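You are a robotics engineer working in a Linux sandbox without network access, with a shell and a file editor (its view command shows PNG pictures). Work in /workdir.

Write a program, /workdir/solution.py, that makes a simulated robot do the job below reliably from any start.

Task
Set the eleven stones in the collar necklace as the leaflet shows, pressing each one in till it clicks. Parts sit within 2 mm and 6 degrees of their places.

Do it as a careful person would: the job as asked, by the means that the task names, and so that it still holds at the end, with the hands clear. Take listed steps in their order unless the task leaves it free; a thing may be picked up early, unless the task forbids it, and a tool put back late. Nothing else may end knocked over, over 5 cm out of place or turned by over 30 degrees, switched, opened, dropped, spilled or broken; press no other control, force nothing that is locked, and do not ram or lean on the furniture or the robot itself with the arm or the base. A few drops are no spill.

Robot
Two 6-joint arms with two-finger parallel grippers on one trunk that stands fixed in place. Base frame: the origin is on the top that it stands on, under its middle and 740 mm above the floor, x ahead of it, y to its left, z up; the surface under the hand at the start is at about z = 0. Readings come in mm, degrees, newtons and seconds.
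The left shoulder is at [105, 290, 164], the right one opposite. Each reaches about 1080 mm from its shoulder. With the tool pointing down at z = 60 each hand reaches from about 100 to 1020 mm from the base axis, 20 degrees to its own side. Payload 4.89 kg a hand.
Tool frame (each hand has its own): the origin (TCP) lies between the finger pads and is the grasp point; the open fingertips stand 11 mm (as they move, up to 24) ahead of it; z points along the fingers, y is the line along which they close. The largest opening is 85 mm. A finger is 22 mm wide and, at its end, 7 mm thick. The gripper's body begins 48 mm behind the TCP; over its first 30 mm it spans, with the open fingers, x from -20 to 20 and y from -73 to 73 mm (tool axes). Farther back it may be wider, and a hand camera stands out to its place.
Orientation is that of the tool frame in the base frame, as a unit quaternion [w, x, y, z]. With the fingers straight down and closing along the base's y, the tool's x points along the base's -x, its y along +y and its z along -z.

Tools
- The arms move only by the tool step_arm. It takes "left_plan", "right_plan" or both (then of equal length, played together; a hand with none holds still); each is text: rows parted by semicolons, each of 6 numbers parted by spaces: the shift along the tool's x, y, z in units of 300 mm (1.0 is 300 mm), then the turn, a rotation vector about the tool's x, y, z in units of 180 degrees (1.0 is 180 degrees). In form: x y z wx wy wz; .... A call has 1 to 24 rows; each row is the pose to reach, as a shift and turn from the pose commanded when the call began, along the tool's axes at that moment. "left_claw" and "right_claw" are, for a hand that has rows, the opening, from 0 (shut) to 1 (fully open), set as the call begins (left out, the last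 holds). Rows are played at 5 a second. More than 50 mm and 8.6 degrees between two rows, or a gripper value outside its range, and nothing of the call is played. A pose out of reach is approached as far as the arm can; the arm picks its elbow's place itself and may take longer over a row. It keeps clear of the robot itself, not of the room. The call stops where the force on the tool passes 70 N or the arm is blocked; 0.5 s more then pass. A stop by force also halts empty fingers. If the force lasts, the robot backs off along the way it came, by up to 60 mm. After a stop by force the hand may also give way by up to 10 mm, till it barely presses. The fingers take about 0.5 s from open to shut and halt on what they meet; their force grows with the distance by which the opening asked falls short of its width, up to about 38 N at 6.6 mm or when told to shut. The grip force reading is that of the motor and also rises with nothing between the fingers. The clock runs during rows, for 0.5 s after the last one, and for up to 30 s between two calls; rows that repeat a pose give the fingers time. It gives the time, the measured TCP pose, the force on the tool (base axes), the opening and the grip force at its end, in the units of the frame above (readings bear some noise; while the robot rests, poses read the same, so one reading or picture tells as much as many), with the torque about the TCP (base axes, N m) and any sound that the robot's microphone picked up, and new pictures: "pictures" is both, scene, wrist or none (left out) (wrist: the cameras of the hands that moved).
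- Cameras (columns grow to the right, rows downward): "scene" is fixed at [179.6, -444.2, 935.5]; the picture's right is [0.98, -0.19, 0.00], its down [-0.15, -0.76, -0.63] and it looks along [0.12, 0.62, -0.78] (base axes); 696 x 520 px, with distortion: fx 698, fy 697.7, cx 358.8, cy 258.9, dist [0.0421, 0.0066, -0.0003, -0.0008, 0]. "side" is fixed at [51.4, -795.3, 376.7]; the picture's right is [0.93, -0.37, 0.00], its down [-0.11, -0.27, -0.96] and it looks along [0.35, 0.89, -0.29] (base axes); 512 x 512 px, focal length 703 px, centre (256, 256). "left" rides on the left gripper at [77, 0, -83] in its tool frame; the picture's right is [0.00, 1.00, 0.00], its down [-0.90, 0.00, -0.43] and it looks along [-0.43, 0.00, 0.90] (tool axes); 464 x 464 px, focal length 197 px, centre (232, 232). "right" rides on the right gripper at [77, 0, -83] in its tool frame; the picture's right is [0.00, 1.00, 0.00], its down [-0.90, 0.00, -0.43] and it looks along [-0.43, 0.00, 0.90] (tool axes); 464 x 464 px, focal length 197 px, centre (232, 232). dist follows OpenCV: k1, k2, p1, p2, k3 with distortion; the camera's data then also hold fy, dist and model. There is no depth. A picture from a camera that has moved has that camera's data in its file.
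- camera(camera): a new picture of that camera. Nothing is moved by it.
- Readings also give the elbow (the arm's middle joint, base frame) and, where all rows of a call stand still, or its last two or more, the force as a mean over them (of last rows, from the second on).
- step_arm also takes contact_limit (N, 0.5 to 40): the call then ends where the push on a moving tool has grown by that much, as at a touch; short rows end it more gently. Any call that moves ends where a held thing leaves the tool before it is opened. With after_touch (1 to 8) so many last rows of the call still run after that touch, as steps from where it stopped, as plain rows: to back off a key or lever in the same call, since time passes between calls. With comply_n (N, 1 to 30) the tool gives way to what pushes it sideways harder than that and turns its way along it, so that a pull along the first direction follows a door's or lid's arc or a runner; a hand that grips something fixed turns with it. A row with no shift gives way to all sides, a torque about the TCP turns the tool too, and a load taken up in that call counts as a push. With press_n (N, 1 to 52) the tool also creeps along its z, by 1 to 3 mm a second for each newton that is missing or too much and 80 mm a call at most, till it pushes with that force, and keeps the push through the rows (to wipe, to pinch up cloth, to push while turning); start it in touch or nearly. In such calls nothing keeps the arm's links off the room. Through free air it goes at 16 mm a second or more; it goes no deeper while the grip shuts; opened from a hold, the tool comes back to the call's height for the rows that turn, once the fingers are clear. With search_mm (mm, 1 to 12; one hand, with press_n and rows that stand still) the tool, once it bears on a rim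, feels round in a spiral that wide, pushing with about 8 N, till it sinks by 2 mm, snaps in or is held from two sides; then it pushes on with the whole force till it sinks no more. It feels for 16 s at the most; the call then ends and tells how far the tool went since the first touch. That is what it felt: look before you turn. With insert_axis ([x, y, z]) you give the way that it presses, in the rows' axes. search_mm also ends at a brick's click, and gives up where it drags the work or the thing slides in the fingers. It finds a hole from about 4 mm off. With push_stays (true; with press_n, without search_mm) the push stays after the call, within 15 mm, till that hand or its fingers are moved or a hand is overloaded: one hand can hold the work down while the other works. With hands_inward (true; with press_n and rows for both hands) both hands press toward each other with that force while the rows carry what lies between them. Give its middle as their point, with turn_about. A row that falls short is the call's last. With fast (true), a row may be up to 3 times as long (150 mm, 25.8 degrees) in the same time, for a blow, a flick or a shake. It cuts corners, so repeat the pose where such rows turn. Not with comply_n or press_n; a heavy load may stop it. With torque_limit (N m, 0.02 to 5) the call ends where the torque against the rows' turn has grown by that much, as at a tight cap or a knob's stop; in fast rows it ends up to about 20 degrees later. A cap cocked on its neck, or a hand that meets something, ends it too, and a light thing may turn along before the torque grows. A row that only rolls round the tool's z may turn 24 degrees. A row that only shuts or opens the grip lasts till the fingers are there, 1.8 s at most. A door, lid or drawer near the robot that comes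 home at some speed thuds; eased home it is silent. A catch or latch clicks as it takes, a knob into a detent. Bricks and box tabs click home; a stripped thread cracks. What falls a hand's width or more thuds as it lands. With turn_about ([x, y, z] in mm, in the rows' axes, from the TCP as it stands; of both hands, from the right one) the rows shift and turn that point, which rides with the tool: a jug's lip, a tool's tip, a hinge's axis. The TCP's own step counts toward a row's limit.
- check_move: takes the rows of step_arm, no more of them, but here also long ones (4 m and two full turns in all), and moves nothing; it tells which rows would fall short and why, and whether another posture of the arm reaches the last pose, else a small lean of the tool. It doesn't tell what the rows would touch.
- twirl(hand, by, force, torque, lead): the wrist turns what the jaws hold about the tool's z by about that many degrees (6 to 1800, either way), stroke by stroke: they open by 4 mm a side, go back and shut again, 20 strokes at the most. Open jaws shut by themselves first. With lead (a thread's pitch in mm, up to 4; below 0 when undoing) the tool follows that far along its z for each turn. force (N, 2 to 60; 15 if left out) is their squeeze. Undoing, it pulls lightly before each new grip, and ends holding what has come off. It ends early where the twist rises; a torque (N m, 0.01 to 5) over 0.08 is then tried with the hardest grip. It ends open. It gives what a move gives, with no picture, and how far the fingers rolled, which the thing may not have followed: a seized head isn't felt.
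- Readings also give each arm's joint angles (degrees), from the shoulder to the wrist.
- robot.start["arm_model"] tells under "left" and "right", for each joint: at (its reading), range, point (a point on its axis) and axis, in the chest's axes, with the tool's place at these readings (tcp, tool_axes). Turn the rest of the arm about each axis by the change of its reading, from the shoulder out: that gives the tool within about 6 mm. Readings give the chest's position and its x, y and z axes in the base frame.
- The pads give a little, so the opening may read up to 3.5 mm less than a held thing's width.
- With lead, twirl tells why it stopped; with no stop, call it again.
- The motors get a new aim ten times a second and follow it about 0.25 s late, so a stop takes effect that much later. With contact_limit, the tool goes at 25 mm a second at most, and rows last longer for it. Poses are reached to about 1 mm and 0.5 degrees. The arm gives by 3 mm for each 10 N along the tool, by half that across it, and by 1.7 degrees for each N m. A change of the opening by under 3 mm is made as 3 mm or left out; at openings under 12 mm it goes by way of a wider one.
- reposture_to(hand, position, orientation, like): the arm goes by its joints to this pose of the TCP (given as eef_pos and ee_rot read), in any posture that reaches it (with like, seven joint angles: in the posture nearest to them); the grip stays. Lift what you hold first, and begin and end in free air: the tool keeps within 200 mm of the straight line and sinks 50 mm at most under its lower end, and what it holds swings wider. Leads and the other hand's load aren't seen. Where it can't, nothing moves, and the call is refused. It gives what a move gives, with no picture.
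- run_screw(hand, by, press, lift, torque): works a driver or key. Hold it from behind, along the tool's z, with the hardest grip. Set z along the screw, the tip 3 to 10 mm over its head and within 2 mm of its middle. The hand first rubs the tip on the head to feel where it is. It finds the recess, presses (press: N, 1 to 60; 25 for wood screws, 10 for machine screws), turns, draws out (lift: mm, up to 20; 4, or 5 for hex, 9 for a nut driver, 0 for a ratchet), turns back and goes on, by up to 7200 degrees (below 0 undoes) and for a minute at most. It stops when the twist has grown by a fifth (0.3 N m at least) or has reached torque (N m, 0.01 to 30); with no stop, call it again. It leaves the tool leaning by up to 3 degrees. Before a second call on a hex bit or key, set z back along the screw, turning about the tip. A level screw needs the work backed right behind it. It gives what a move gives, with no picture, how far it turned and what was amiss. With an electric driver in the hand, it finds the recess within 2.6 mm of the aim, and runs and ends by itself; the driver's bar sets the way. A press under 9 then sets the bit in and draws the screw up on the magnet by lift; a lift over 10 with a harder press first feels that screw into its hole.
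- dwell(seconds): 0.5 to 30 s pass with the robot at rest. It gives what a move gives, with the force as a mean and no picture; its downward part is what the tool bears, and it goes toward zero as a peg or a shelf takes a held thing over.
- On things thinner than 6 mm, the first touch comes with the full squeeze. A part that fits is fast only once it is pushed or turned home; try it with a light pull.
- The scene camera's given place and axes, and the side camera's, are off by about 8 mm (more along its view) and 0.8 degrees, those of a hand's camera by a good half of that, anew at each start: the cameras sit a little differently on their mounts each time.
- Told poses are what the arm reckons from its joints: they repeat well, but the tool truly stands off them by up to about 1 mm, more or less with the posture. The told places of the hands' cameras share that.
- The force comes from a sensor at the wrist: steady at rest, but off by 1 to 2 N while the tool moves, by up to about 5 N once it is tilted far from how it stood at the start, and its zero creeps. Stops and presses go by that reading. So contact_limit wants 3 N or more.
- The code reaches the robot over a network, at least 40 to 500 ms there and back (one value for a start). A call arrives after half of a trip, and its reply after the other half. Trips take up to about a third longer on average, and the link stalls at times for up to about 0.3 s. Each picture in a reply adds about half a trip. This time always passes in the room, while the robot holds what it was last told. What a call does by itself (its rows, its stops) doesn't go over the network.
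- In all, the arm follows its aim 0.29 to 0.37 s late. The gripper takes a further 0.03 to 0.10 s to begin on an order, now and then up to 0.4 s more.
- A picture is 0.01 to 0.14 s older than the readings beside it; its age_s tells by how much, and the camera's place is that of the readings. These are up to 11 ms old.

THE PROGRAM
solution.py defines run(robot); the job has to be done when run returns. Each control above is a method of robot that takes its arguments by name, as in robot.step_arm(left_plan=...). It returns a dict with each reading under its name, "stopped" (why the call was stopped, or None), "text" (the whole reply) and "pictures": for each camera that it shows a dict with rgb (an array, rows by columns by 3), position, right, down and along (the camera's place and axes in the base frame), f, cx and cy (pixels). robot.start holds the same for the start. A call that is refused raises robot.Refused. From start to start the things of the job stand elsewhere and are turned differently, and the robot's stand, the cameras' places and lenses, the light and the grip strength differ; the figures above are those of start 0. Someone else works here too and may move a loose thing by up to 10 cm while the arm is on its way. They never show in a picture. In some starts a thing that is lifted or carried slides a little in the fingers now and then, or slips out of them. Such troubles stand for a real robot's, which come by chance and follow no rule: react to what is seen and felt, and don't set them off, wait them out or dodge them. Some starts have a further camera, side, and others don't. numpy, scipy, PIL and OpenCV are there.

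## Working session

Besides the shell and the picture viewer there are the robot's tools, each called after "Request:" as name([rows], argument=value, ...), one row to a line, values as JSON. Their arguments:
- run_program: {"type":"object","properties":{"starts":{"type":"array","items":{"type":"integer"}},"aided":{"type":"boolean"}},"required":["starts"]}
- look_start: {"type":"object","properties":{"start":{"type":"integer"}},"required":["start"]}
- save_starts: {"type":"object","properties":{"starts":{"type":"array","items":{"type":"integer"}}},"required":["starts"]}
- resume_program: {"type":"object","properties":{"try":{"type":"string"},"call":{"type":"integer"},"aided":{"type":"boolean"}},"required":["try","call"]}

Start 0 reads:
t: 0.0
left_eef_pos: [546.5, 446.9, 268.0]
left_ee_rot: [0.001, 0.0, 1.0, 0.0]
left_ft_force: [0.0, 0.0, 0.0]
left_wrist_torque: [0.0, 0.0, 0.0]
left_gripper_width: 85.1
left_grasp_force: 0.1
left_joint angles: [-19.2, -2.2, 0.0, 103.8, 101.7, 90.0, -19.2]
left_elbow: [47.0, 408.1, 589.0]
right_eef_pos: [552.9, -96.8, 279.5]
right_ee_rot: [0.0, 0.0, 1.0, 0.0]
right_ft_force: [0.0, 0.0, 0.0]
right_wrist_torque: [0.0, 0.0, 0.0]
right_gripper_width: 85.1
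right_grasp_force: 0.0
right_joint angles: [20.1, 11.7, 0.0, 86.9, 98.6, 90.0, 20.1]
right_elbow: [139.1, -384.0, 579.9]
chest position: [-0.0, -0.1, 164.0]
chest axes: [[1.0, 0.0, 0.0], [0.0, 1.0, 0.0], [0.0, 0.0, 1.0]]
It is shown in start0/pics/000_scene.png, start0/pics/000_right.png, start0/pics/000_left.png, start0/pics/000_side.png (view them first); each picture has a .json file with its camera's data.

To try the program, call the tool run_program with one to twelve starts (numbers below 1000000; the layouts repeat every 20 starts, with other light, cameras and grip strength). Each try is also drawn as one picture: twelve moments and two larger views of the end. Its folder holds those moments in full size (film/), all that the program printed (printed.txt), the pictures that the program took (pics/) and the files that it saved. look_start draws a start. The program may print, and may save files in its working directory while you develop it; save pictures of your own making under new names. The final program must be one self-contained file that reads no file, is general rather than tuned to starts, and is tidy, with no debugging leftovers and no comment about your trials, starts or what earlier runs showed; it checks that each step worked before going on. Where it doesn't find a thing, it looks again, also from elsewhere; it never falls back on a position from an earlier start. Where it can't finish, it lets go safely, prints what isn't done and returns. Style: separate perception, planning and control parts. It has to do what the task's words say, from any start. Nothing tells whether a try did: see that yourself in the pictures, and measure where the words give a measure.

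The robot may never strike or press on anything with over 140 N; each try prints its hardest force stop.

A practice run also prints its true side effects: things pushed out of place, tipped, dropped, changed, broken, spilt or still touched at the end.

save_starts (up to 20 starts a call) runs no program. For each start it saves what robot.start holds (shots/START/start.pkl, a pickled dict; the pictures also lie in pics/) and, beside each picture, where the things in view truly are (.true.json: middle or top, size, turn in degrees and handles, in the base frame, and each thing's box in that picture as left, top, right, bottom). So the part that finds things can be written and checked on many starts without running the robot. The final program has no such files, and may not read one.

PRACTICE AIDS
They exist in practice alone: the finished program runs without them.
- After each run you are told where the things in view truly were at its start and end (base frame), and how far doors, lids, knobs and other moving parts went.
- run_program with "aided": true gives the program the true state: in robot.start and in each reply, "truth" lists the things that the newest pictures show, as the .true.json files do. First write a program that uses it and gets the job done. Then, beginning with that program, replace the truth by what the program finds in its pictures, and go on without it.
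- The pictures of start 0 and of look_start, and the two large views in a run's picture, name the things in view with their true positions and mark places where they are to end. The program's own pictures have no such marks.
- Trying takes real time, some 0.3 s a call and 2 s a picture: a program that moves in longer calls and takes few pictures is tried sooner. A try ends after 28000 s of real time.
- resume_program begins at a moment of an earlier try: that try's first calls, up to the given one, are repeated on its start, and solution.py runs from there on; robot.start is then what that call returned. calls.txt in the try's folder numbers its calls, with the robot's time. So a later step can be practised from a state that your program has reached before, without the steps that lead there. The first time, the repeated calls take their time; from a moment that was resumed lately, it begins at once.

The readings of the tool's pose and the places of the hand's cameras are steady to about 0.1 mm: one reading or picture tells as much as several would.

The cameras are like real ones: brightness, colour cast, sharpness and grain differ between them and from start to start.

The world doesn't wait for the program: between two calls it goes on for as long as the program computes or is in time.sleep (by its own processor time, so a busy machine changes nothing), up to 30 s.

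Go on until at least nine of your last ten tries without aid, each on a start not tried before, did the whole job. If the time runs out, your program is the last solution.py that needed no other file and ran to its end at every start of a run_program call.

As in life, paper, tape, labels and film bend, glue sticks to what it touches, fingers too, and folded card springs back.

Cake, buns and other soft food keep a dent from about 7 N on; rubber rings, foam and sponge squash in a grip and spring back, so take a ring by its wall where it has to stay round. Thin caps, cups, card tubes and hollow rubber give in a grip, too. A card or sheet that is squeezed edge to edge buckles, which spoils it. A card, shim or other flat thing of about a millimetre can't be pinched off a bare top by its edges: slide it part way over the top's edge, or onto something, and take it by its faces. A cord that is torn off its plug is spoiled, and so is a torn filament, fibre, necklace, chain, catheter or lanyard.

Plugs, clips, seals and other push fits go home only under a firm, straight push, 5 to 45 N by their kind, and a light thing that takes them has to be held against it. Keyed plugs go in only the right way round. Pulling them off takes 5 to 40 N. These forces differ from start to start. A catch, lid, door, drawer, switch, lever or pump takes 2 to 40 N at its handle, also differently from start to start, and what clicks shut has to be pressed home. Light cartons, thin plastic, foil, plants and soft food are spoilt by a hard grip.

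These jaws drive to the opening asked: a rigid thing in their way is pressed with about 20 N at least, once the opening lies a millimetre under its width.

```bash
cd /workdir && ls -laR . | head -60 && cat start0/pics/*.json | head -200; nproc; free -g; python3 -V
```

```text
.:
total 16
drwxr-xr-x  4 agent agent 4096 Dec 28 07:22 .
drwxr-xr-x 22 root  root  4096 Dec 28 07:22 ..
drwxr-xr-x  2 agent agent 4096 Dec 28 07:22 pics
drwxr-xr-x  3 agent agent 4096 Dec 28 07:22 start0

./pics:
total 8
drwxr-xr-x 2 agent agent 4096 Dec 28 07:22 .
drwxr-xr-x 4 agent agent 4096 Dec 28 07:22 ..

./start0:
total 12
drwxr-xr-x 3 agent agent 4096 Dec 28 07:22 .
drwxr-xr-x 4 agent agent 4096 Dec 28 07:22 ..
drwxr-xr-x 2 agent agent 4096 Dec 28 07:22 pics

./start0/pics:
total 1520
drwxr-xr-x 2 agent agent   4096 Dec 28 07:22 .
drwxr-xr-x 3 agent agent   4096 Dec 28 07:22 ..
-rw-r--r-- 1 agent agent    191 Jan  1  1970 000_left.json
-rw-r--r-- 1 agent agent 255423 Jan  1  1970 000_left.png
-rw-r--r-- 1 agent agent    190 Jan  1  1970 000_right.json
-rw-r--r-- 1 agent agent 326434 Jan  1  1970 000_right.png
-rw-r--r-- 1 agent agent    274 Jan  1  1970 000_scene.json
-rw-r--r-- 1 agent agent 567680 Jan  1  1970 000_scene.png
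-rw-r--r-- 1 agent agent    191 Jan  1  1970 000_side.json
-rw-r--r-- 1 agent agent 372867 Jan  1  1970 000_side.png
{"position": [468.8, 447.4, 350.8], "right": [-0.0003, 1.0, 0.0004], "down": [0.9017, 0.0001, 0.4324], "along": [0.4324, 0.0005, -0.9017], "f": 197.4, "cx": 232.0, "cy": 232.0, "age_s": 0.03}{"position": [476.2, -97.4, 362.8], "right": [-0.0003, 1.0, 0.0007], "down": [0.9019, -0.0, 0.4319], "along": [0.4319, 0.0008, -0.9019], "f": 197.4, "cx": 232.0, "cy": 232.0, "age_s": 0.043}{"position": [179.6, -444.2, 935.5], "right": [0.9817, -0.1903, 0.0], "down": [-0.148, -0.7637, -0.6283], "along": [0.1196, 0.6169, -0.7779], "f": 698.0, "cx": 358.8, "cy": 258.9, "fy": 697.7, "dist": [0.0421, 0.0066, -0.0003, -0.0008, 0], "model": "radial", "age_s": 0.038}{"position": [51.4, -795.3, 376.7], "right": [0.93, -0.3677, 0.0], "down": [-0.1052, -0.266, -0.9582], "along": [0.3523, 0.8911, -0.286], "f": 703.4, "cx": 256.0, "cy": 256.0, "age_s": 0.029}2
               total        used        free      shared  buff/cache   available
Mem:               3           0           3           0           0           3
Swap:              0           0           0
Python 3.13.15
```

View /workdir/start0/pics/000_scene.png

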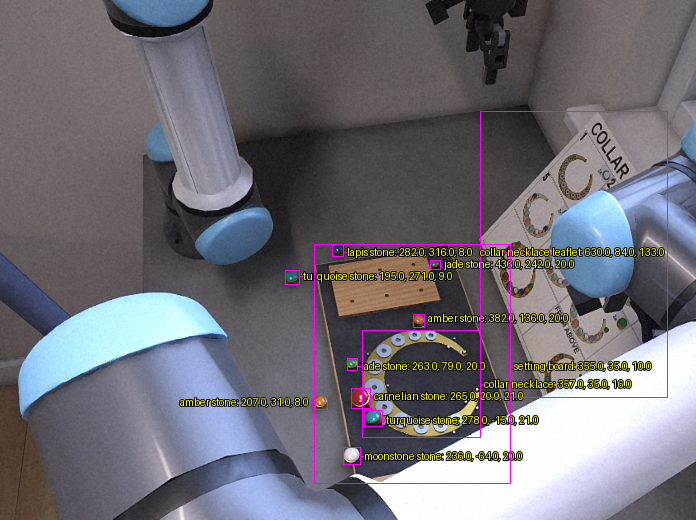

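View /workdir/start0/pics/000_right.png

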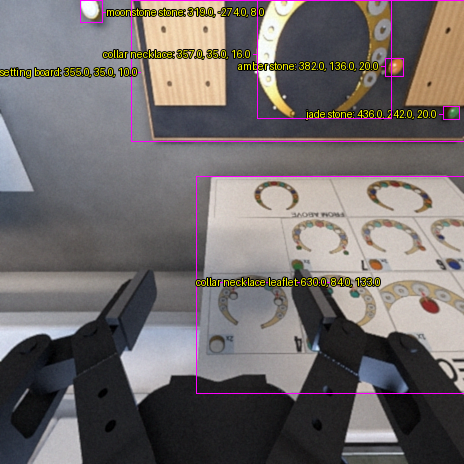

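View /workdir/start0/pics/000_left.png

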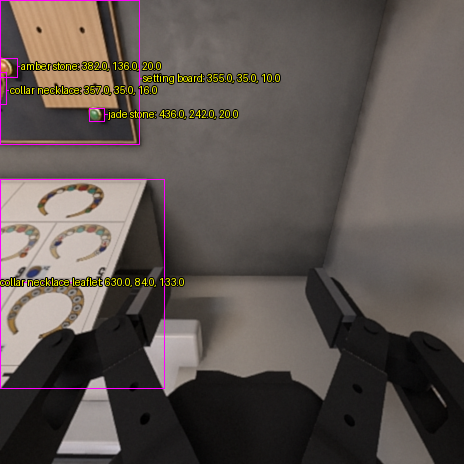

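View /workdir/start0/pics/000_side.png

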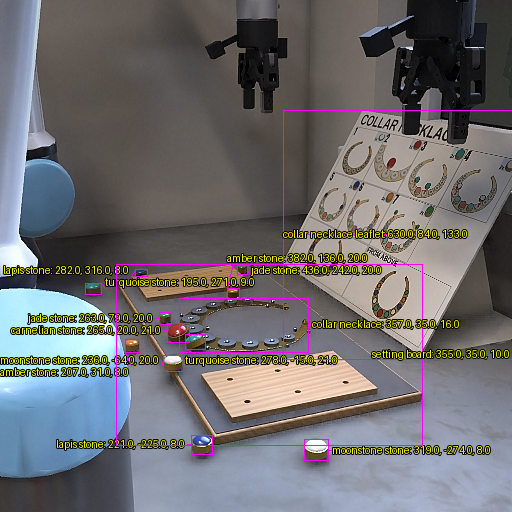

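Request:
save_starts(starts=[0,1,2,3,4,5,6,7,8,9,10,11,12,13,14,15,16,17,18,19])

```text
shots/0: start.pkl, pics/000_scene.true.json, pics/000_right.true.json, pics/000_left.true.json, pics/000_side.true.json
shots/1: start.pkl, pics/000_scene.true.json, pics/000_right.true.json, pics/000_left.true.json, pics/000_side.true.json
shots/2: start.pkl, pics/000_scene.true.json, pics/000_right.true.json, pics/000_left.true.json, pics/000_side.true.json
shots/3: start.pkl, pics/000_scene.true.json, pics/000_right.true.json, pics/000_left.true.json, pics/000_side.true.json
shots/4: start.pkl, pics/000_scene.true.json, pics/000_right.true.json, pics/000_left.true.json, pics/000_side.true.json
shots/5: start.pkl, pics/000_scene.true.json, pics/000_right.true.json, pics/000_left.true.json, pics/000_side.true.json
shots/6: start.pkl, pics/000_scene.true.json, pics/000_right.true.json, pics/000_left.true.json, pics/000_side.true.json
shots/7: start.pkl, pics/000_scene.true.json, pics/000_right.true.json, pics/000_left.true.json, pics/000_side.true.json
shots/8: start.pkl, pics/000_scene.true.json, pics/000_right.true.json, pics/000_left.true.json, pics/000_side.true.json
shots/9: start.pkl, pics/000_scene.true.json, pics/000_right.true.json, pics/000_left.true.json, pics/000_side.true.json
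shots/10: start.pkl, pics/000_scene.true.json, pics/000_right.true.json, pics/000_left.true.json, pics/000_side.true.json
shots/11: start.pkl, pics/000_scene.true.json, pics/000_right.true.json, pics/000_left.true.json, pics/000_side.true.json
shots/12: start.pkl, pics/000_scene.true.json, pics/000_right.true.json, pics/000_left.true.json, pics/000_side.true.json
shots/13: start.pkl, pics/000_scene.true.json, pics/000_right.true.json, pics/000_left.true.json, pics/000_side.true.json
shots/14: start.pkl, pics/000_scene.true.json, pics/000_right.true.json, pics/000_left.true.json, pics/000_side.true.json
shots/15: start.pkl, pics/000_scene.true.json, pics/000_right.true.json, pics/000_left.true.json, pics/000_side.true.json
shots/16: start.pkl, pics/000_scene.true.json, pics/000_right.true.json, pics/000_left.true.json, pics/000_side.true.json
start 17: the simulator could not run this start; take another
shots/18: start.pkl, pics/000_scene.true.json, pics/000_right.true.json, pics/000_left.true.json, pics/000_side.true.json
shots/19: start.pkl, pics/000_scene.true.json, pics/000_right.true.json, pics/000_left.true.json, pics/000_side.true.json
```

Request:
look_start(start=1)

```text
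t: 0.0
left_eef_pos: [536.2, 164.7, 319.3]
left_ee_rot: [0.0, 0.0, 1.0, 0.0]
left_ft_force: [0.0, 0.0, 0.0]
left_wrist_torque: [0.0, 0.0, 0.0]
left_gripper_width: 85.1
left_grasp_force: 0.1
left_joint angles: [13.8, 4.3, 0.0, 89.5, 93.9, 90.0, 13.8]
left_elbow: [90.0, 406.0, 588.1]
right_eef_pos: [571.6, -240.5, 288.4]
right_ee_rot: [0.0, -0.002, 1.0, 0.0]
right_ft_force: [0.0, 0.0, 0.0]
right_wrist_torque: [0.0, 0.0, 0.0]
right_gripper_width: 85.1
right_grasp_force: 0.1
right_joint angles: [5.0, 5.1, 0.0, 93.3, 98.4, 90.0, 4.9]
right_elbow: [97.1, -410.0, 587.2]
chest position: [0.0, 0.1, 163.9]
chest axes: [[1.0, 0.0, 0.0], [0.0, 1.0, 0.0], [0.0, 0.0, 1.0]]
pictures: runs/002_start1/pics/000_scene.png, runs/002_start1/pics/000_right.png, runs/002_start1/pics/000_left.png, runs/002_start1/pics/000_side.png
```

```bash
cd /workdir && ls shots/0 shots/0/pics && python3 -c "
import json
for c in ['scene','side']:
    print(c); d=json.load(open(f'shots/0/pics/000_{c}.true.json'))
    if isinstance(d,dict):
        for k,v in d.items():
            if isinstance(v,list):
                print(k)
                for e in v: print('  ',e)
            else: print(k,v)
    else:
        for e in d: print(e)
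"; python3 -c "
import pickle
d=pickle.load(open('/workdir/shots/0/start.pkl','rb'))
for k,v in d.items():
    if k=='pictures':
        for c,p in v.items(): print(c,{a:(b.shape if hasattr(b,'shape') else b) for a,b in p.items()})
    else: print(k,repr(v))
"; pip list 2>/dev/null
```

```text
shots/0:
pics
start.pkl

shots/0/pics:
000_left.json
000_left.png
000_left.true.json
000_right.json
000_right.png
000_right.true.json
000_scene.json
000_scene.png
000_scene.true.json
000_side.json
000_side.png
000_side.true.json
scene
time_s 0.0
things
   {'name': 'carnelian stone', 'centre': [265.0, 20.0, 21.0], 'size': [28.0, 28.0, 18.0], 'yaw': 11.0, 'tilt': 18, 'foot_top_z': [7.0, 35.0], 'box': [351, 388, 370, 408]}
   {'name': 'turquoise stone', 'centre': [278.0, -15.0, 21.0], 'size': [24.0, 24.0, 17.0], 'yaw': -178.0, 'tilt': 22, 'foot_top_z': [6.0, 35.0], 'box': [364, 410, 382, 426]}
   {'name': 'turquoise stone', 'centre': [195.0, 271.0, 9.0], 'size': [24.0, 24.0, 17.0], 'yaw': -21.0, 'tilt': 0, 'foot_top_z': [0.0, 17.0], 'box': [285, 270, 299, 284]}
   {'name': 'moonstone stone', 'centre': [236.0, -64.0, 20.0], 'size': [22.0, 22.0, 17.0], 'yaw': 11.0, 'tilt': 0, 'foot_top_z': [12.0, 29.0], 'box': [343, 447, 360, 464]}
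   {'name': 'moonstone stone', 'centre': [319.0, -274.0, 8.0], 'size': [22.0, 22.0, 17.0], 'yaw': 91.0, 'tilt': 0, 'foot_top_z': [0.0, 17.0]}
   {'name': 'lapis stone', 'centre': [221.0, -225.0, 8.0], 'size': [20.0, 20.0, 16.0], 'yaw': -29.0, 'tilt': 0, 'foot_top_z': [0.0, 16.0]}
   {'name': 'lapis stone', 'centre': [282.0, 316.0, 8.0], 'size': [20.0, 20.0, 16.0], 'yaw': -173.0, 'tilt': 0, 'foot_top_z': [0.0, 16.0], 'box': [332, 244, 343, 256]}
   {'name': 'amber stone', 'centre': [382.0, 136.0, 20.0], 'size': [18.0, 18.0, 16.0], 'yaw': -43.0, 'tilt': 1, 'foot_top_z': [12.0, 28.0], 'box': [413, 314, 424, 327]}
   {'name': 'amber stone', 'centre': [207.0, 31.0, 8.0], 'size': [18.0, 18.0, 16.0], 'yaw': -136.0, 'tilt': 0, 'foot_top_z': [0.0, 16.0], 'box': [315, 395, 327, 409]}
   {'name': 'jade stone', 'centre': [263.0, 79.0, 20.0], 'size': [16.0, 16.0, 16.0], 'yaw': -47.0, 'tilt': 0, 'foot_top_z': [12.0, 28.0], 'box': [347, 358, 357, 370]}
   {'name': 'jade stone', 'centre': [436.0, 242.0, 20.0], 'size': [16.0, 16.0, 16.0], 'yaw': 29.0, 'tilt': 0, 'foot_top_z': [12.0, 28.0], 'box': [430, 260, 440, 269]}
   {'name': 'collar necklace leaflet', 'centre': [630.0, 84.0, 133.0], 'size': [420.0, 193.0, 265.0], 'yaw': -90.0, 'tilt': 0, 'foot_top_z': [0.0, 265.0], 'box': [480, 111, 667, 397]}
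   {'name': 'setting board', 'centre': [355.0, 35.0, 10.0], 'size': [510.0, 240.0, 19.0], 'yaw': -90.0, 'tilt': 0, 'foot_top_z': [0.0, 19.0], 'box': [314, 244, 510, 483]}
   {'name': 'collar necklace', 'centre': [357.0, 35.0, 16.0], 'size': [180.0, 172.0, 8.0], 'yaw': -90.0, 'tilt': 0, 'foot_top_z': [12.0, 20.0], 'box': [362, 330, 480, 437]}
side
time_s 0.0
things
   {'name': 'carnelian stone', 'centre': [265.0, 20.0, 21.0], 'size': [28.0, 28.0, 18.0], 'yaw': 11.0, 'tilt': 18, 'foot_top_z': [7.0, 35.0], 'box': [167, 323, 189, 342]}
   {'name': 'turquoise stone', 'centre': [278.0, -15.0, 21.0], 'size': [24.0, 24.0, 17.0], 'yaw': -178.0, 'tilt': 22, 'foot_top_z': [6.0, 35.0], 'box': [185, 334, 205, 349]}
   {'name': 'turquoise stone', 'centre': [195.0, 271.0, 9.0], 'size': [24.0, 24.0, 17.0], 'yaw': -21.0, 'tilt': 0, 'foot_top_z': [0.0, 17.0], 'box': [85, 283, 101, 294]}
   {'name': 'moonstone stone', 'centre': [236.0, -64.0, 20.0], 'size': [22.0, 22.0, 17.0], 'yaw': 11.0, 'tilt': 0, 'foot_top_z': [12.0, 29.0], 'box': [163, 355, 183, 371]}
   {'name': 'moonstone stone', 'centre': [319.0, -274.0, 8.0], 'size': [22.0, 22.0, 17.0], 'yaw': 91.0, 'tilt': 0, 'foot_top_z': [0.0, 17.0], 'box': [304, 439, 328, 460]}
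   {'name': 'lapis stone', 'centre': [221.0, -225.0, 8.0], 'size': [20.0, 20.0, 16.0], 'yaw': -29.0, 'tilt': 0, 'foot_top_z': [0.0, 16.0], 'box': [191, 435, 212, 454]}
   {'name': 'lapis stone', 'centre': [282.0, 316.0, 8.0], 'size': [20.0, 20.0, 16.0], 'yaw': -173.0, 'tilt': 0, 'foot_top_z': [0.0, 16.0], 'box': [135, 269, 147, 276]}
   {'name': 'amber stone', 'centre': [382.0, 136.0, 20.0], 'size': [18.0, 18.0, 16.0], 'yaw': -43.0, 'tilt': 1, 'foot_top_z': [12.0, 28.0], 'box': [227, 288, 239, 299]}
   {'name': 'amber stone', 'centre': [207.0, 31.0, 8.0], 'size': [18.0, 18.0, 16.0], 'yaw': -136.0, 'tilt': 0, 'foot_top_z': [0.0, 16.0], 'box': [125, 339, 139, 352]}
   {'name': 'jade stone', 'centre': [263.0, 79.0, 20.0], 'size': [16.0, 16.0, 16.0], 'yaw': -47.0, 'tilt': 0, 'foot_top_z': [12.0, 28.0], 'box': [159, 312, 171, 324]}
   {'name': 'jade stone', 'centre': [436.0, 242.0, 20.0], 'size': [16.0, 16.0, 16.0], 'yaw': 29.0, 'tilt': 0, 'foot_top_z': [12.0, 28.0], 'box': [237, 265, 247, 274]}
   {'name': 'collar necklace leaflet', 'centre': [630.0, 84.0, 133.0], 'size': [420.0, 193.0, 265.0], 'yaw': -90.0, 'tilt': 0, 'foot_top_z': [0.0, 265.0], 'box': [283, 110, 512, 359]}
   {'name': 'setting board', 'centre': [355.0, 35.0, 10.0], 'size': [510.0, 240.0, 19.0], 'yaw': -90.0, 'tilt': 0, 'foot_top_z': [0.0, 19.0], 'box': [116, 264, 422, 445]}
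   {'name': 'collar necklace', 'centre': [357.0, 35.0, 16.0], 'size': [180.0, 172.0, 8.0], 'yaw': -90.0, 'tilt': 0, 'foot_top_z': [12.0, 20.0], 'box': [179, 298, 308, 352]}
stopped None
text 't: 0.0\nleft_eef_pos: [546.5, 446.9, 268.0]\nleft_ee_rot: [0.001, 0.0, 1.0, 0.0]\nleft_ft_force: [0.0, 0.0, 0.0]\nleft_wrist_torque: [0.0, 0.0, 0.0]\nleft_gripper_width: 85.1\nleft_grasp_force: 0.1\nleft_joint angles: [-19.2, -2.2, 0.0, 103.8, 101.7, 90.0, -19.2]\nleft_elbow: [47.0, 408.1, 589.0]\nright_eef_pos: [552.9, -96.8, 279.5]\nright_ee_rot: [0.0, 0.0, 1.0, 0.0]\nright_ft_force: [0.0, 0.0, 0.0]\nright_wrist_torque: [0.0, 0.0, 0.0]\nright_gripper_width: 85.1\nright_grasp_force: 0.0\nright_joint angles: [20.1, 11.7, 0.0, 86.9, 98.6, 90.0, 20.1]\nright_elbow: [139.1, -384.0, 579.9]\nchest position: [-0.0, -0.1, 164.0]\nchest axes: [[1.0, 0.0, 0.0], [0.0, 1.0, 0.0], [0.0, 0.0, 1.0]]'
t 0.0
left_eef_pos [546.5, 446.9, 268.0]
left_ee_rot [0.001, 0.0, 1.0, 0.0]
left_ft_force [0.0, 0.0, 0.0]
left_wrist_torque [0.0, 0.0, 0.0]
left_gripper_width 85.1
left_grasp_force 0.1
left_joint angles [-19.2, -2.2, 0.0, 103.8, 101.7, 90.0, -19.2]
left_elbow [47.0, 408.1, 589.0]
right_eef_pos [552.9, -96.8, 279.5]
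right_ee_rot [0.0, 0.0, 1.0, 0.0]
right_ft_force [0.0, 0.0, 0.0]
right_wrist_torque [0.0, 0.0, 0.0]
right_gripper_width 85.1
right_grasp_force 0.0
right_joint angles [20.1, 11.7, 0.0, 86.9, 98.6, 90.0, 20.1]
right_elbow [139.1, -384.0, 579.9]
chest position [-0.0, -0.1, 164.0]
chest axes [[1.0, 0.0, 0.0], [0.0, 1.0, 0.0], [0.0, 0.0, 1.0]]
scene {'position': (3,), 'right': (3,), 'down': (3,), 'along': (3,), 'f': 698.0, 'cx': 358.8, 'cy': 258.9, 'fy': 697.7, 'dist': (5,), 'model': 'radial', 'age_s': 0.038, 'rgb': (520, 696, 3)}
right {'position': (3,), 'right': (3,), 'down': (3,), 'along': (3,), 'f': 197.4, 'cx': 232.0, 'cy': 232.0, 'age_s': 0.043, 'rgb': (464, 464, 3)}
left {'position': (3,), 'right': (3,), 'down': (3,), 'along': (3,), 'f': 197.4, 'cx': 232.0, 'cy': 232.0, 'age_s': 0.03, 'rgb': (464, 464, 3)}
side {'position': (3,), 'right': (3,), 'down': (3,), 'along': (3,), 'f': 703.4, 'cx': 256.0, 'cy': 256.0, 'age_s': 0.029, 'rgb': (512, 512, 3)}
arm_model {'left': {'at': [-19.16, -2.15, 0.0, 103.76, 101.66, 89.99, -19.16], 'range': [[-170.0, 170.0], [-95.0, 112.0], [0.0, 0.0], [2.0, 164.0], [-66.0, 273.0], [-170.0, 170.0], [-175.0, 175.0]], 'point': [[60.0, 420.0, 0.0], [105.3, 289.6, 0.0], [105.3, 289.6, 0.0], [47.2, 408.1, 424.7], [409.9, 534.2, 345.9], [451.6, 414.2, 345.9], [546.2, 447.0, 245.9]], 'axis': [[0.0, 0.0, -1.0], [-0.3282, 0.9446, 0.0], [0.0, 0.0, 0.0], [-0.3282, 0.9446, 0.0], [0.3282, -0.9446, 0.0], [0.9446, 0.3282, 0.0009], [-0.0009, -0.0001, 1.0]], 'slides': [False, False, False, False, False, False, False], 'tcp': [546.3, 447.0, 103.9], 'tool_axes': [[-1.0, -0.0001, -0.0009], [-0.0001, 1.0, 0.0001], [0.0009, 0.0001, -1.0]]}, 'right': {'at': [20.12, 11.7, 0.0, 86.9, 98.64, 89.99, 20.11], 'range': [[-170.0, 170.0], [-95.0, 112.0], [0.0, 0.0], [2.0, 164.0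], [-66.0, 273.0], [-170.0, 170.0], [-175.0, 175.0]], 'point': [[60.0, -420.0, 0.0], [12.5, -290.4, 0.0], [12.5, -290.4, 0.0], [138.5, -383.8, 416.2], [502.4, -250.4, 357.6], [458.8, -131.2, 357.6], [552.7, -96.7, 257.6]], 'axis': [[0.0, 0.0, 1.0], [-0.344, 0.939, 0.0], [0.0, 0.0, 0.0], [-0.344, 0.939, 0.0], [0.344, -0.939, 0.0], [-0.939, -0.344, -0.0006], [0.0005, 0.0004, -1.0]], 'slides': [False, False, False, False, False, False, False], 'tcp': [552.8, -96.7, 115.6], 'tool_axes': [[-1.0, -0.0003, -0.0005], [-0.0003, 1.0, 0.0004], [0.0005, 0.0004, -1.0]]}}
```

View /workdir/runs/002_start1/pics/000_scene.png

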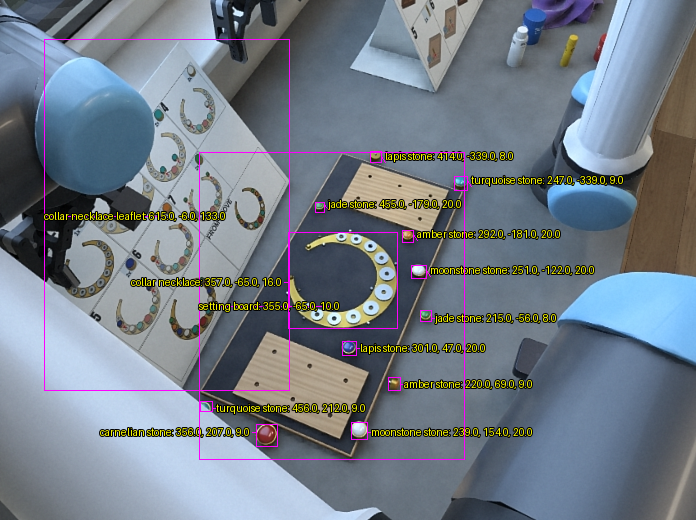

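View /workdir/runs/002_start1/pics/000_side.png

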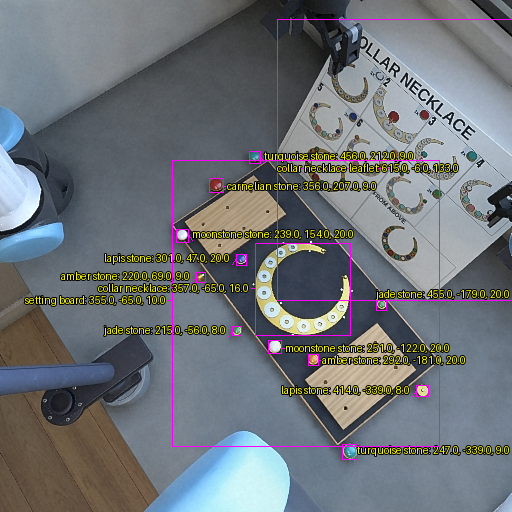

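```bash
cd /workdir && python3 -c "
import json,glob,pickle
for s in range(20):
    try: st=pickle.load(open(f'shots/{s}/start.pkl','rb'))
    except: continue
    print('=====',s,list(st['pictures']), st['left_eef_pos'],st['right_eef_pos'],st['chest position'], st['pictures']['scene']['position'], st['pictures']['scene']['rgb'].shape, st['pictures']['left']['rgb'].shape, st['pictures']['left']['f'],st['pictures']['right']['f'], [k for k in st['pictures']['left']])
    d=json.load(open(f'shots/{s}/pics/000_scene.true.json'))
    for e in d['things']:
        print('  ',e['name'][:24].ljust(24),e['centre'],e['size'],e['yaw'],e['tilt'],e['foot_top_z'], 'box' in e, {k:v for k,v in e.items() if k not in ('name','centre','size','yaw','tilt','foot_top_z','box')} or '')
" | sed 's/\.0//g'
```

```text
===== 0 ['scene', 'right', 'left', 'side'] [546.5, 446.9, 268] [552.9, -96.8, 279.5] [-0, -0.1, 164] [ 179.6 -444.2  935.5] (520, 696, 3) (464, 464, 3) 197.4 197.4 ['position', 'right', 'down', 'along', 'f', 'cx', 'cy', 'age_s', 'rgb']
   carnelian stone          [265, 20, 21] [28, 28, 18] 11 18 [7, 35] True 
   turquoise stone          [278, -15, 21] [24, 24, 17] -178 22 [6, 35] True 
   turquoise stone          [195, 271, 9] [24, 24, 17] -21 0 [0, 17] True 
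   moonstone stone          [236, -64, 20] [22, 22, 17] 11 0 [12, 29] True 
   moonstone stone          [319, -274, 8] [22, 22, 17] 91 0 [0, 17] False 
   lapis stone              [221, -225, 8] [20, 20, 16] -29 0 [0, 16] False 
   lapis stone              [282, 316, 8] [20, 20, 16] -173 0 [0, 16] True 
   amber stone              [382, 136, 20] [18, 18, 16] -43 1 [12, 28] True 
   amber stone              [207, 31, 8] [18, 18, 16] -136 0 [0, 16] True 
   jade stone               [263, 79, 20] [16, 16, 16] -47 0 [12, 28] True 
   jade stone               [436, 242, 20] [16, 16, 16] 29 0 [12, 28] True 
   collar necklace leaflet  [630, 84, 133] [420, 193, 265] -90 0 [0, 265] True 
   setting board            [355, 35, 10] [510, 240, 19] -90 0 [0, 19] True 
   collar necklace          [357, 35, 16] [180, 172, 8] -90 0 [12, 20] True 
===== 1 ['scene', 'right', 'left', 'side'] [536.2, 164.7, 319.3] [571.6, -240.5, 288.4] [0, 0.1, 163.9] [156.4 376.1 839.8] (520, 696, 3) (464, 464, 3) 197.4 197.4 ['position', 'right', 'down', 'along', 'f', 'cx', 'cy', 'age_s', 'rgb']
   carnelian stone          [356, 207, 9] [28, 28, 18] 1 0 [0, 18] True 
   turquoise stone          [247, -339, 9] [24, 24, 17] 173 0 [0, 17] True 
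   turquoise stone          [456, 212, 9] [24, 24, 17] -54 0 [0, 17] True 
   moonstone stone          [239, 154, 20] [22, 22, 17] -144 0 [12, 29] True 
   moonstone stone          [251, -122, 20] [22, 22, 17] -82 0 [12, 29] True 
   lapis stone              [414, -339, 8] [20, 20, 16] -129 180 [0, 16] True 
   lapis stone              [301, 47, 20] [20, 20, 16] -40 0 [12, 28] True 
   amber stone              [220, 69, 9] [18, 18, 16] 91 90 [-3, 21] True 
   amber stone              [292, -181, 20] [18, 18, 16] 73 0 [12, 28] True 
   jade stone               [215, -56, 8] [16, 16, 16] 67 0 [0, 16] True 
   jade stone               [455, -179, 20] [16, 16, 16] -112 0 [12, 28] True 
   collar necklace leaflet  [615, -6, 133] [420, 193, 265] -85 0 [0, 265] True 
   setting board            [355, -65, 10] [510, 240, 19] -90 0 [0, 19] True 
   collar necklace          [357, -65, 16] [180, 172, 8] -90 0 [12, 20] True 
===== 2 ['scene', 'right', 'left', 'side'] [626.1, 76.2, 285.8] [519.4, -554.5, 344.8] [-0.2, -0.1, 163.9] [  81.7  -36.3 1074.6] (520, 696, 3) (464, 464, 3) 197.4 197.4 ['position', 'right', 'down', 'along', 'f', 'cx', 'cy', 'age_s', 'rgb']
   carnelian stone          [213, -139, 9] [28, 28, 18] 75 0 [0, 18] True 
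   turquoise stone          [272, -97, 21] [24, 24, 17] -126 22 [7, 34] True 
   turquoise stone          [256, -188, 21] [24, 24, 17] -63 0 [12, 29] True 
   moonstone stone          [238, 224, 8] [22, 22, 17] -80 0 [0, 17] True 
   moonstone stone          [214, -78, 8] [22, 22, 17] -121 0 [0, 17] True 
   lapis stone              [269, -371, 8] [20, 20, 16] 126 0 [0, 16] True 
   lapis stone              [415, 203, 8] [20, 20, 16] 175 0 [0, 16] True 
   amber stone              [193, 125, 8] [18, 18, 16] 147 0 [0, 16] True 
   amber stone              [211, -289, 8] [18, 18, 16] -96 0 [0, 16] True 
   jade stone               [251, -262, 20] [16, 16, 16] 134 34 [7, 32] True 
   jade stone               [454, -190, 20] [16, 16, 16] 25 0 [12, 28] True 
   collar necklace leaflet  [603, -100, 133] [420, 193, 265] -94 0 [0, 265] True 
   care kit leaflet         [464, -765, 133] [420, 193, 265] -90 0 [0, 265] True 
   setting board            [355, -65, 10] [510, 240, 19] -90 0 [0, 19] True 
   collar necklace          [357, -65, 16] [180, 172, 8] -90 0 [12, 20] True 
   polish bottle            [245, -710, 41] [30, 30, 82] -90 0 [0, 82] True 
===== 3 ['scene', 'right', 'left', 'side'] [550.4, 351.6, 255.5] [624.9, -205.4, 276.5] [0.1, 0, 164] [ 287.9 -665.3  636.1] (520, 696, 3) (464, 464, 3) 197.4 197.4 ['position', 'right', 'down', 'along', 'f', 'cx', 'cy', 'age_s', 'rgb']
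   carnelian stone          [284, 55, 23] [28, 28, 18] -80 0 [14, 32] True 
   turquoise stone          [366, -61, 21] [24, 24, 17] 171 22 [7, 34] True 
   turquoise stone          [452, 140, 21] [24, 24, 17] 80 0 [12, 29] True 
   moonstone stone          [274, -6, 20] [22, 22, 17] 33 0 [12, 29] True 
   moonstone stone          [312, 152, 20] [22, 22, 17] -29 0 [12, 29] True 
   lapis stone              [447, -152, 20] [20, 20, 16] -43 0 [12, 28] True 
   lapis stone              [258, 122, 20] [20, 20, 16] -171 0 [12, 28] True 
   amber stone              [411, 341, 8] [18, 18, 16] -166 0 [0, 16] True 
   amber stone              [261, -90, 20] [18, 18, 16] -41 0 [12, 28] True 
   jade stone               [422, -72, 20] [16, 16, 16] -54 0 [12, 28] True 
   jade stone               [212, -43, 8] [16, 16, 16] 18 0 [0, 16] True 
   collar necklace leaflet  [604, -26, 133] [420, 193, 265] -92 0 [0, 265] True 
   setting board            [355, 35, 10] [510, 240, 19] -90 0 [0, 19] True 
===== 4 ['scene', 'right', 'left', 'side'] [572, 411.6, 283.6] [587.1, -93.1, 258.3] [0.1, 0.2, 164] [ 414.4 -711.6  637.7] (520, 696, 3) (464, 464, 3) 197.4 197.4 ['position', 'right', 'down', 'along', 'f', 'cx', 'cy', 'age_s', 'rgb']
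   carnelian stone          [292, 317, 9] [28, 28, 18] -162 0 [0, 18] True 
   turquoise stone          [193, -69, 9] [24, 24, 17] 169 0 [0, 17] True 
   turquoise stone          [219, 189, 9] [24, 24, 17] 109 0 [0, 17] True 
   moonstone stone          [473, 263, 20] [22, 22, 17] -55 0 [12, 29] True 
   moonstone stone          [198, -225, 8] [22, 22, 17] 66 0 [0, 17] True 
   lapis stone              [430, -275, 8] [20, 20, 16] -9 0 [0, 16] True 
   lapis stone              [244, 44, 20] [20, 20, 16] 72 0 [12, 28] True 
   amber stone              [250, 241, 20] [18, 18, 16] -43 30 [7, 33] True 
   amber stone              [387, 150, 20] [18, 18, 16] 141 0 [12, 28] True 
   jade stone               [364, -258, 8] [16, 16, 16] 39 0 [0, 16] True 
   jade stone               [433, -88, 20] [16, 16, 16] -174 0 [12, 28] True 
   collar necklace leaflet  [618, 37, 133] [420, 193, 265] -92 0 [0, 265] True 
   setting board            [355, 35, 10] [510, 240, 19] -90 0 [0, 19] True 
   collar necklace          [357, 35, 16] [180, 172, 8] -90 0 [12, 20] True 
===== 5 ['scene', 'right', 'left', 'side'] [516.7, 218.8, 261.5] [542.7, -141.4, 324.1] [0.1, 0.2, 163.9] [  48.8 -714.5  658.8] (520, 696, 3) (464, 464, 3) 197.4 197.4 ['position', 'right', 'down', 'along', 'f', 'cx', 'cy', 'age_s', 'rgb']
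   carnelian stone          [271, 28, 21] [28, 28, 18] -127 0 [12, 30] True 
   turquoise stone          [216, -256, 9] [24, 24, 17] -49 0 [0, 17] True 
   turquoise stone          [258, -137, 21] [24, 24, 17] -2 0 [12, 29] True 
   moonstone stone          [356, 31, 20] [22, 22, 17] -103 0 [12, 29] True 
   moonstone stone          [214, 49, 8] [22, 22, 17] -175 0 [0, 17] True 
   lapis stone              [228, -322, 10] [20, 20, 16] -79 48 [-3, 23] True 
   lapis stone              [463, 57, 20] [20, 20, 16] -99 0 [12, 28] True 
   amber stone              [139, -57, 9] [18, 18, 16] 87 90 [-3, 21] True 
   amber stone              [401, 56, 20] [18, 18, 16] -164 29 [8, 32] True 
   jade stone               [436, -361, 8] [16, 16, 16] -174 90 [-3, 19] True 
   jade stone               [237, 212, 8] [16, 16, 16] -179 0 [0, 16] True 
   collar necklace leaflet  [620, 1, 133] [420, 193, 265] -87 0 [0, 265] True 
   setting board            [355, -65, 10] [510, 240, 19] -90 0 [0, 19] True 
   collar necklace          [357, -65, 16] [180, 172, 8] -90 0 [12, 20] True 
===== 6 ['scene', 'right', 'left', 'side'] [553.9, 88.6, 355.7] [533.7, -380.2, 274] [0.2, 0, 164] [ 703.1 -295.8  891.8] (520, 696, 3) (464, 464, 3) 197.4 197.4 ['position', 'right', 'down', 'along', 'f', 'cx', 'cy', 'age_s', 'rgb']
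   carnelian stone          [197, 64, 9] [28, 28, 18] -172 0 [0, 18] True 
   turquoise stone          [200, -181, 9] [24, 24, 17] 2 0 [0, 17] True 
   turquoise stone          [435, 47, 21] [24, 24, 17] -100 0 [12, 29] True 
   moonstone stone          [475, 206, 8] [22, 22, 17] 51 0 [0, 17] True 
   moonstone stone          [189, -287, 8] [22, 22, 17] 2 0 [0, 17] True 
   lapis stone              [258, -97, 20] [20, 20, 16] -33 0 [12, 28] True 
   lapis stone              [216, -70, 8] [20, 20, 16] 44 0 [0, 16] True 
   amber stone              [419, 229, 8] [18, 18, 16] -2 0 [0, 16] True 
   amber stone              [453, -268, 20] [18, 18, 16] -115 0 [12, 28] True 
   jade stone               [423, -156, 20] [16, 16, 16] -48 0 [12, 28] True 
   jade stone               [270, 225, 8] [16, 16, 16] 81 0 [0, 16] True 
   collar necklace leaflet  [613, -145, 133] [420, 193, 265] -91 0 [0, 265] True 
   setting board            [355, -65, 10] [510, 240, 19] -90 0 [0, 19] True 
   collar necklace          [357, -65, 16] [180, 172, 8] -90 0 [12, 20] True 
   care kit leaflet         [464, -765, 133] [420, 193, 265] -90 0 [0, 265] True 
===== 7 ['scene', 'right', 'left', 'side'] [549, 116.2, 262.6] [614.1, -416.8, 330.4] [-0.1, -0.1, 163.9] [ 718.2 -435.3  924.7] (520, 696, 3) (464, 464, 3) 197.4 197.4 ['position', 'right', 'down', 'along', 'f', 'cx', 'cy', 'age_s', 'rgb']
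   carnelian stone          [310, 39, 21] [28, 28, 18] -140 0 [12, 30] True 
   turquoise stone          [479, -326, 11] [24, 24, 17] 88 43 [-6, 29] False 
   turquoise stone          [270, -78, 22] [24, 24, 17] 115 27 [7, 36] True 
   moonstone stone          [368, -174, 20] [22, 22, 17] -155 0 [12, 29] True 
   moonstone stone          [506, -92, 8] [22, 22, 17] -171 180 [0, 17] True 
   lapis stone              [383, 49, 20] [20, 20, 16] -100 0 [12, 28] True 
   lapis stone              [466, 28, 20] [20, 20, 16] 129 0 [12, 28] True 
   amber stone              [352, 236, 8] [18, 18, 16] 164 0 [0, 16] True 
   amber stone              [245, 66, 20] [18, 18, 16] 145 0 [12, 28] True 
   jade stone               [406, -173, 20] [16, 16, 16] -114 0 [12, 28] True 
   jade stone               [268, -128, 20] [16, 16, 16] -166 0 [12, 28] True 
   collar necklace leaflet  [619, -24, 133] [420, 193, 265] -92 0 [0, 265] True 
   setting board            [355, -65, 10] [510, 240, 19] -90 0 [0, 19] True 
   collar necklace          [357, -65, 16] [180, 172, 8] -90 0 [12, 20] True 
===== 8 ['scene', 'right', 'left', 'side'] [481.7, 371.2, 317.9] [557.4, -65.7, 248.5] [-0.1, -0.1, 163.9] [722.8 234.9 878.6] (520, 696, 3) (464, 464, 3) 197.4 197.4 ['position', 'right', 'down', 'along', 'f', 'cx', 'cy', 'age_s', 'rgb']
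   carnelian stone          [277, 83, 21] [28, 28, 18] -116 9 [10, 33] True 
   turquoise stone          [414, -261, 9] [24, 24, 17] -175 0 [0, 17] False 
   turquoise stone          [205, 27, 9] [24, 24, 17] 166 0 [0, 17] True 
   moonstone stone          [292, 147, 20] [22, 22, 17] -165 0 [12, 29] True 
   moonstone stone          [442, 159, 20] [22, 22, 17] 179 0 [12, 29] True 
   lapis stone              [185, -76, 8] [20, 20, 16] 109 0 [0, 16] True 
   lapis stone              [227, 171, 10] [20, 20, 16] -35 46 [-5, 25] True 
   amber stone              [360, 331, 8] [18, 18, 16] 139 0 [0, 16] True 
   amber stone              [258, -250, 8] [18, 18, 16] -59 0 [0, 16] True 
   jade stone               [332, 162, 20] [16, 16, 16] -133 0 [12, 28] True 
   jade stone               [271, 326, 8] [16, 16, 16] 35 0 [0, 16] True 
   collar necklace leaflet  [620, 83, 133] [420, 193, 265] -88 0 [0, 265] True 
   setting board            [355, 35, 10] [510, 240, 19] -90 0 [0, 19] True 
   collar necklace          [357, 35, 16] [180, 172, 8] -90 0 [12, 20] True 
===== 9 ['scene', 'right', 'left', 'side'] [506, 242.6, 280.1] [603.5, -271.6, 255.5] [-0.1, 0.2, 164.1] [ 105.2 -670.4  698.9] (520, 696, 3) (464, 464, 3) 197.4 197.4 ['position', 'right', 'down', 'along', 'f', 'cx', 'cy', 'age_s', 'rgb']
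   carnelian stone          [317, 240, 9] [28, 28, 18] 144 0 [0, 18] True 
   turquoise stone          [391, -317, 21] [24, 24, 17] 12 0 [12, 29] True 
   turquoise stone          [283, -139, 21] [24, 24, 17] -102 0 [12, 29] True 
   moonstone stone          [188, 84, 8] [22, 22, 17] -99 0 [0, 17] True 
   moonstone stone          [465, -276, 20] [22, 22, 17] -86 0 [12, 29] True 
   lapis stone              [474, -327, 10] [20, 20, 16] 33 48 [-6, 26] True 
   lapis stone              [206, 24, 8] [20, 20, 16] 9 180 [0, 16] True 
   amber stone              [353, 187, 20] [18, 18, 16] 140 0 [12, 28] True 
   amber stone              [252, -38, 20] [18, 18, 16] 173 180 [12, 28] True 
   jade stone               [499, -160, 8] [16, 16, 16] 128 154 [-4, 20] True 
   jade stone               [422, 219, 8] [16, 16, 16] -171 0 [0, 16] True 
   collar necklace leaflet  [603, -45, 133] [420, 193, 265] -90 0 [0, 265] True 
   setting board            [355, -65, 10] [510, 240, 19] -90 0 [0, 19] True 
   collar necklace          [357, -65, 16] [180, 172, 8] -90 0 [12, 20] True 
===== 10 ['scene', 'right', 'left', 'side'] [507.5, 238.9, 281.4] [521.5, -206.4, 273] [0.2, 0.2, 163.9] [ 229.9 -674.6  600.5] (520, 696, 3) (464, 464, 3) 197.4 197.4 ['position', 'right', 'down', 'along', 'f', 'cx', 'cy', 'age_s', 'rgb']
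   carnelian stone          [255, 95, 21] [28, 28, 18] 122 0 [12, 30] True 
   turquoise stone          [258, -257, 9] [24, 24, 17] -87 0 [0, 17] True 
   turquoise stone          [203, 127, 9] [24, 24, 17] 32 0 [0, 17] True 
   moonstone stone          [275, -15, 20] [22, 22, 17] 38 0 [12, 29] True 
   moonstone stone          [373, -77, 20] [22, 22, 17] -6 0 [12, 29] True 
   lapis stone              [209, -149, 8] [20, 20, 16] 109 0 [0, 16] True 
   lapis stone              [205, 225, 8] [20, 20, 16] -62 180 [0, 16] True 
   amber stone              [350, 338, 8] [18, 18, 16] -105 0 [0, 16] True 
   amber stone              [385, -233, 8] [18, 18, 16] -60 0 [0, 16] True 
   jade stone               [247, 38, 20] [16, 16, 16] 160 0 [12, 28] True 
   jade stone               [218, -44, 8] [16, 16, 16] -20 0 [0, 16] True 
   collar necklace leaflet  [608, 69, 133] [420, 193, 265] -90 0 [0, 265] True 
   setting board            [355, 35, 10] [510, 240, 19] -90 0 [0, 19] True 
   collar necklace          [357, 35, 16] [180, 172, 8] -90 0 [12, 20] True 
===== 11 ['scene', 'right', 'left', 'side'] [512.6, 228.2, 335.4] [601.5, -216.4, 260.4] [-0.2, -0.1, 164] [ 63.3 404.7 855.3] (520, 696, 3) (464, 464, 3) 197.4 197.4 ['position', 'right', 'down', 'along', 'f', 'cx', 'cy', 'age_s', 'rgb']
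   carnelian stone          [340, 220, 9] [28, 28, 18] 102 0 [0, 18] True 
   turquoise stone          [250, -333, 9] [24, 24, 17] 176 0 [0, 17] True 
   turquoise stone          [205, -38, 9] [24, 24, 17] 117 0 [0, 17] True 
   moonstone stone          [224, -136, 8] [22, 22, 17] -65 0 [0, 17] True 
   moonstone stone          [271, -15, 20] [22, 22, 17] 57 0 [12, 29] True 
   lapis stone              [261, -58, 20] [20, 20, 16] 15 0 [12, 28] True 
   lapis stone              [434, 45, 20] [20, 20, 16] -90 0 [12, 28] True 
   amber stone              [223, 44, 8] [18, 18, 16] 134 0 [0, 16] True 
   amber stone              [443, -308, 20] [18, 18, 16] 24 0 [12, 28] True 
   jade stone               [349, -374, 8] [16, 16, 16] -134 0 [0, 16] True 
   jade stone               [186, 88, 8] [16, 16, 16] 112 0 [0, 16] True 
   collar necklace leaflet  [614, -39, 133] [420, 193, 265] -88 0 [0, 265] True 
   setting board            [355, -65, 10] [510, 240, 19] -90 0 [0, 19] True 
   collar necklace          [357, -65, 16] [180, 172, 8] -90 0 [12, 20] True 
===== 12 ['scene', 'right', 'left', 'side'] [528.8, 188.6, 339] [506.4, -240.9, 337.9] [0.1, -0, 164.1] [ -18.4 -830.6  491. ] (520, 696, 3) (464, 464, 3) 197.4 197.4 ['position', 'right', 'down', 'along', 'f', 'cx', 'cy', 'age_s', 'rgb']
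   carnelian stone          [208, -159, 9] [28, 28, 18] 1 0 [0, 18] True 
   turquoise stone          [228, -221, 12] [24, 24, 17] 57 43 [-6, 29] True 
   turquoise stone          [260, 220, 9] [24, 24, 17] -112 0 [0, 17] True 
   moonstone stone          [457, 77, 20] [22, 22, 17] -48 0 [12, 29] True 
   moonstone stone          [322, -367, 8] [22, 22, 17] -179 0 [0, 17] True 
   lapis stone              [385, -371, 8] [20, 20, 16] -115 0 [0, 16] True 
   lapis stone              [291, 63, 20] [20, 20, 16] 88 26 [8, 32] True 
   amber stone              [451, 187, 20] [18, 18, 16] -146 0 [12, 28] True 
   amber stone              [262, -5, 20] [18, 18, 16] 86 0 [12, 28] True 
   jade stone               [379, -311, 20] [16, 16, 16] -34 34 [7, 32] True 
   jade stone               [370, 200, 8] [16, 16, 16] 157 0 [0, 16] True 
   collar necklace leaflet  [603, -50, 133] [420, 193, 265] -92 0 [0, 265] True 
   setting board            [355, -65, 10] [510, 240, 19] -90 0 [0, 19] True 
   collar necklace          [357, -65, 16] [180, 172, 8] -90 0 [12, 20] True 
===== 13 ['scene', 'right', 'left', 'side'] [571, 280.9, 276.1] [526.8, -193.5, 354.5] [-0.3, -0.1, 163.8] [ 398.1 -649.3  743. ] (520, 696, 3) (464, 464, 3) 197.4 197.4 ['position', 'right', 'down', 'along', 'f', 'cx', 'cy', 'age_s', 'rgb']
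   carnelian stone          [237, -26, 21] [28, 28, 18] 141 0 [12, 30] True 
   turquoise stone          [387, -247, 9] [24, 24, 17] -178 0 [0, 17] True 
   turquoise stone          [259, -74, 21] [24, 24, 17] 107 0 [12, 29] True 
   moonstone stone          [202, 143, 8] [22, 22, 17] -100 180 [0, 17] True 
   moonstone stone          [238, -261, 8] [22, 22, 17] 169 0 [0, 17] True 
   lapis stone              [333, -278, 8] [20, 20, 16] -166 0 [0, 16] True 
   lapis stone              [307, 140, 20] [20, 20, 16] -126 0 [12, 28] True 
   amber stone              [185, 218, 8] [18, 18, 16] 107 0 [0, 16] True 
   amber stone              [228, -139, 9] [18, 18, 16] -95 50 [-4, 22] True 
   jade stone               [328, -77, 20] [16, 16, 16] 43 0 [12, 28] True 
   jade stone               [223, 257, 8] [16, 16, 16] -10 0 [0, 16] True 
   collar necklace leaflet  [607, 49, 133] [420, 193, 265] -86 0 [0, 265] True 
   setting board            [355, 35, 10] [510, 240, 19] -90 0 [0, 19] True 
   collar necklace          [357, 35, 16] [180, 172, 8] -90 0 [12, 20] True 
===== 14 ['scene', 'right', 'left', 'side'] [619.7, 318.5, 291.9] [633.2, -254.5, 262.1] [0.2, 0.1, 164.1] [  67.  -771.5  642.7] (520, 696, 3) (464, 464, 3) 197.4 197.4 ['position', 'right', 'down', 'along', 'f', 'cx', 'cy', 'age_s', 'rgb']
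   carnelian stone          [228, 78, 13] [28, 28, 18] 58 39 [-7, 32] True 
   turquoise stone          [438, -327, 12] [24, 24, 17] -104 43 [-4, 27] True 
   turquoise stone          [208, -164, 9] [24, 24, 17] -150 0 [0, 17] True 
   moonstone stone          [387, -171, 20] [22, 22, 17] 12 0 [12, 29] True 
   moonstone stone          [520, -282, 11] [22, 22, 17] 87 90 [-2, 23] True 
   lapis stone              [469, -227, 20] [20, 20, 16] 162 0 [12, 28] True 
   lapis stone              [282, 212, 8] [20, 20, 16] -162 0 [0, 16] True 
   amber stone              [255, -14, 20] [18, 18, 16] -177 180 [12, 28] True 
   amber stone              [444, 43, 20] [18, 18, 16] 86 0 [12, 28] True 
   jade stone               [308, -194, 20] [16, 16, 16] -37 34 [7, 32] True 
   jade stone               [440, 232, 8] [16, 16, 16] 79 0 [0, 16] True 
   collar necklace leaflet  [613, -21, 133] [420, 193, 265] -91 0 [0, 265] True 
   setting board            [355, -65, 10] [510, 240, 19] -90 0 [0, 19] True 
   collar necklace          [357, -65, 16] [180, 172, 8] -90 0 [12, 20] True 
===== 15 ['scene', 'right', 'left', 'side'] [640.5, 410, 326.9] [537.1, -161.6, 323.4] [-0.1, 0.1, 163.9] [-91.3   9.2 836.1] (520, 696, 3) (464, 464, 3) 197.4 197.4 ['position', 'right', 'down', 'along', 'f', 'cx', 'cy', 'age_s', 'rgb']
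   carnelian stone          [321, -76, 21] [28, 28, 18] -139 0 [12, 30] True 
   turquoise stone          [448, -61, 21] [24, 24, 17] -44 0 [12, 29] True 
   turquoise stone          [400, 164, 21] [24, 24, 17] -90 25 [8, 34] True 
   moonstone stone          [381, 130, 20] [22, 22, 17] 143 24 [6, 34] True 
   moonstone stone          [186, -138, 8] [22, 22, 17] 121 0 [0, 17] True 
   lapis stone              [189, -91, 8] [20, 20, 16] 101 0 [0, 16] True 
   lapis stone              [204, 173, 8] [20, 20, 16] -92 0 [0, 16] True 
   amber stone              [213, 226, 8] [18, 18, 16] -154 0 [0, 16] True 
   amber stone              [482, -298, 8] [18, 18, 16] -36 180 [0, 16] True 
   jade stone               [239, 103, 20] [16, 16, 16] 71 0 [12, 28] True 
   jade stone               [238, 318, 8] [16, 16, 16] -20 0 [0, 16] True 
   collar necklace leaflet  [612, -18, 133] [420, 193, 265] -93 0 [0, 265] True Traceback (most recent call last):
  File "<string>", line 9, in <module>
    print('  ',e['name'][:24].ljust(24),e['centre'],e['size'],e['yaw'],e['tilt'],e['foot_top_z'], 'box' in e, {k:v for k,v in e.items() if k not in ('name','centre','size','yaw','tilt','foot_top_z','box')} or '')
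                                                    ~^^^^^^^^
KeyError: 'size'
```

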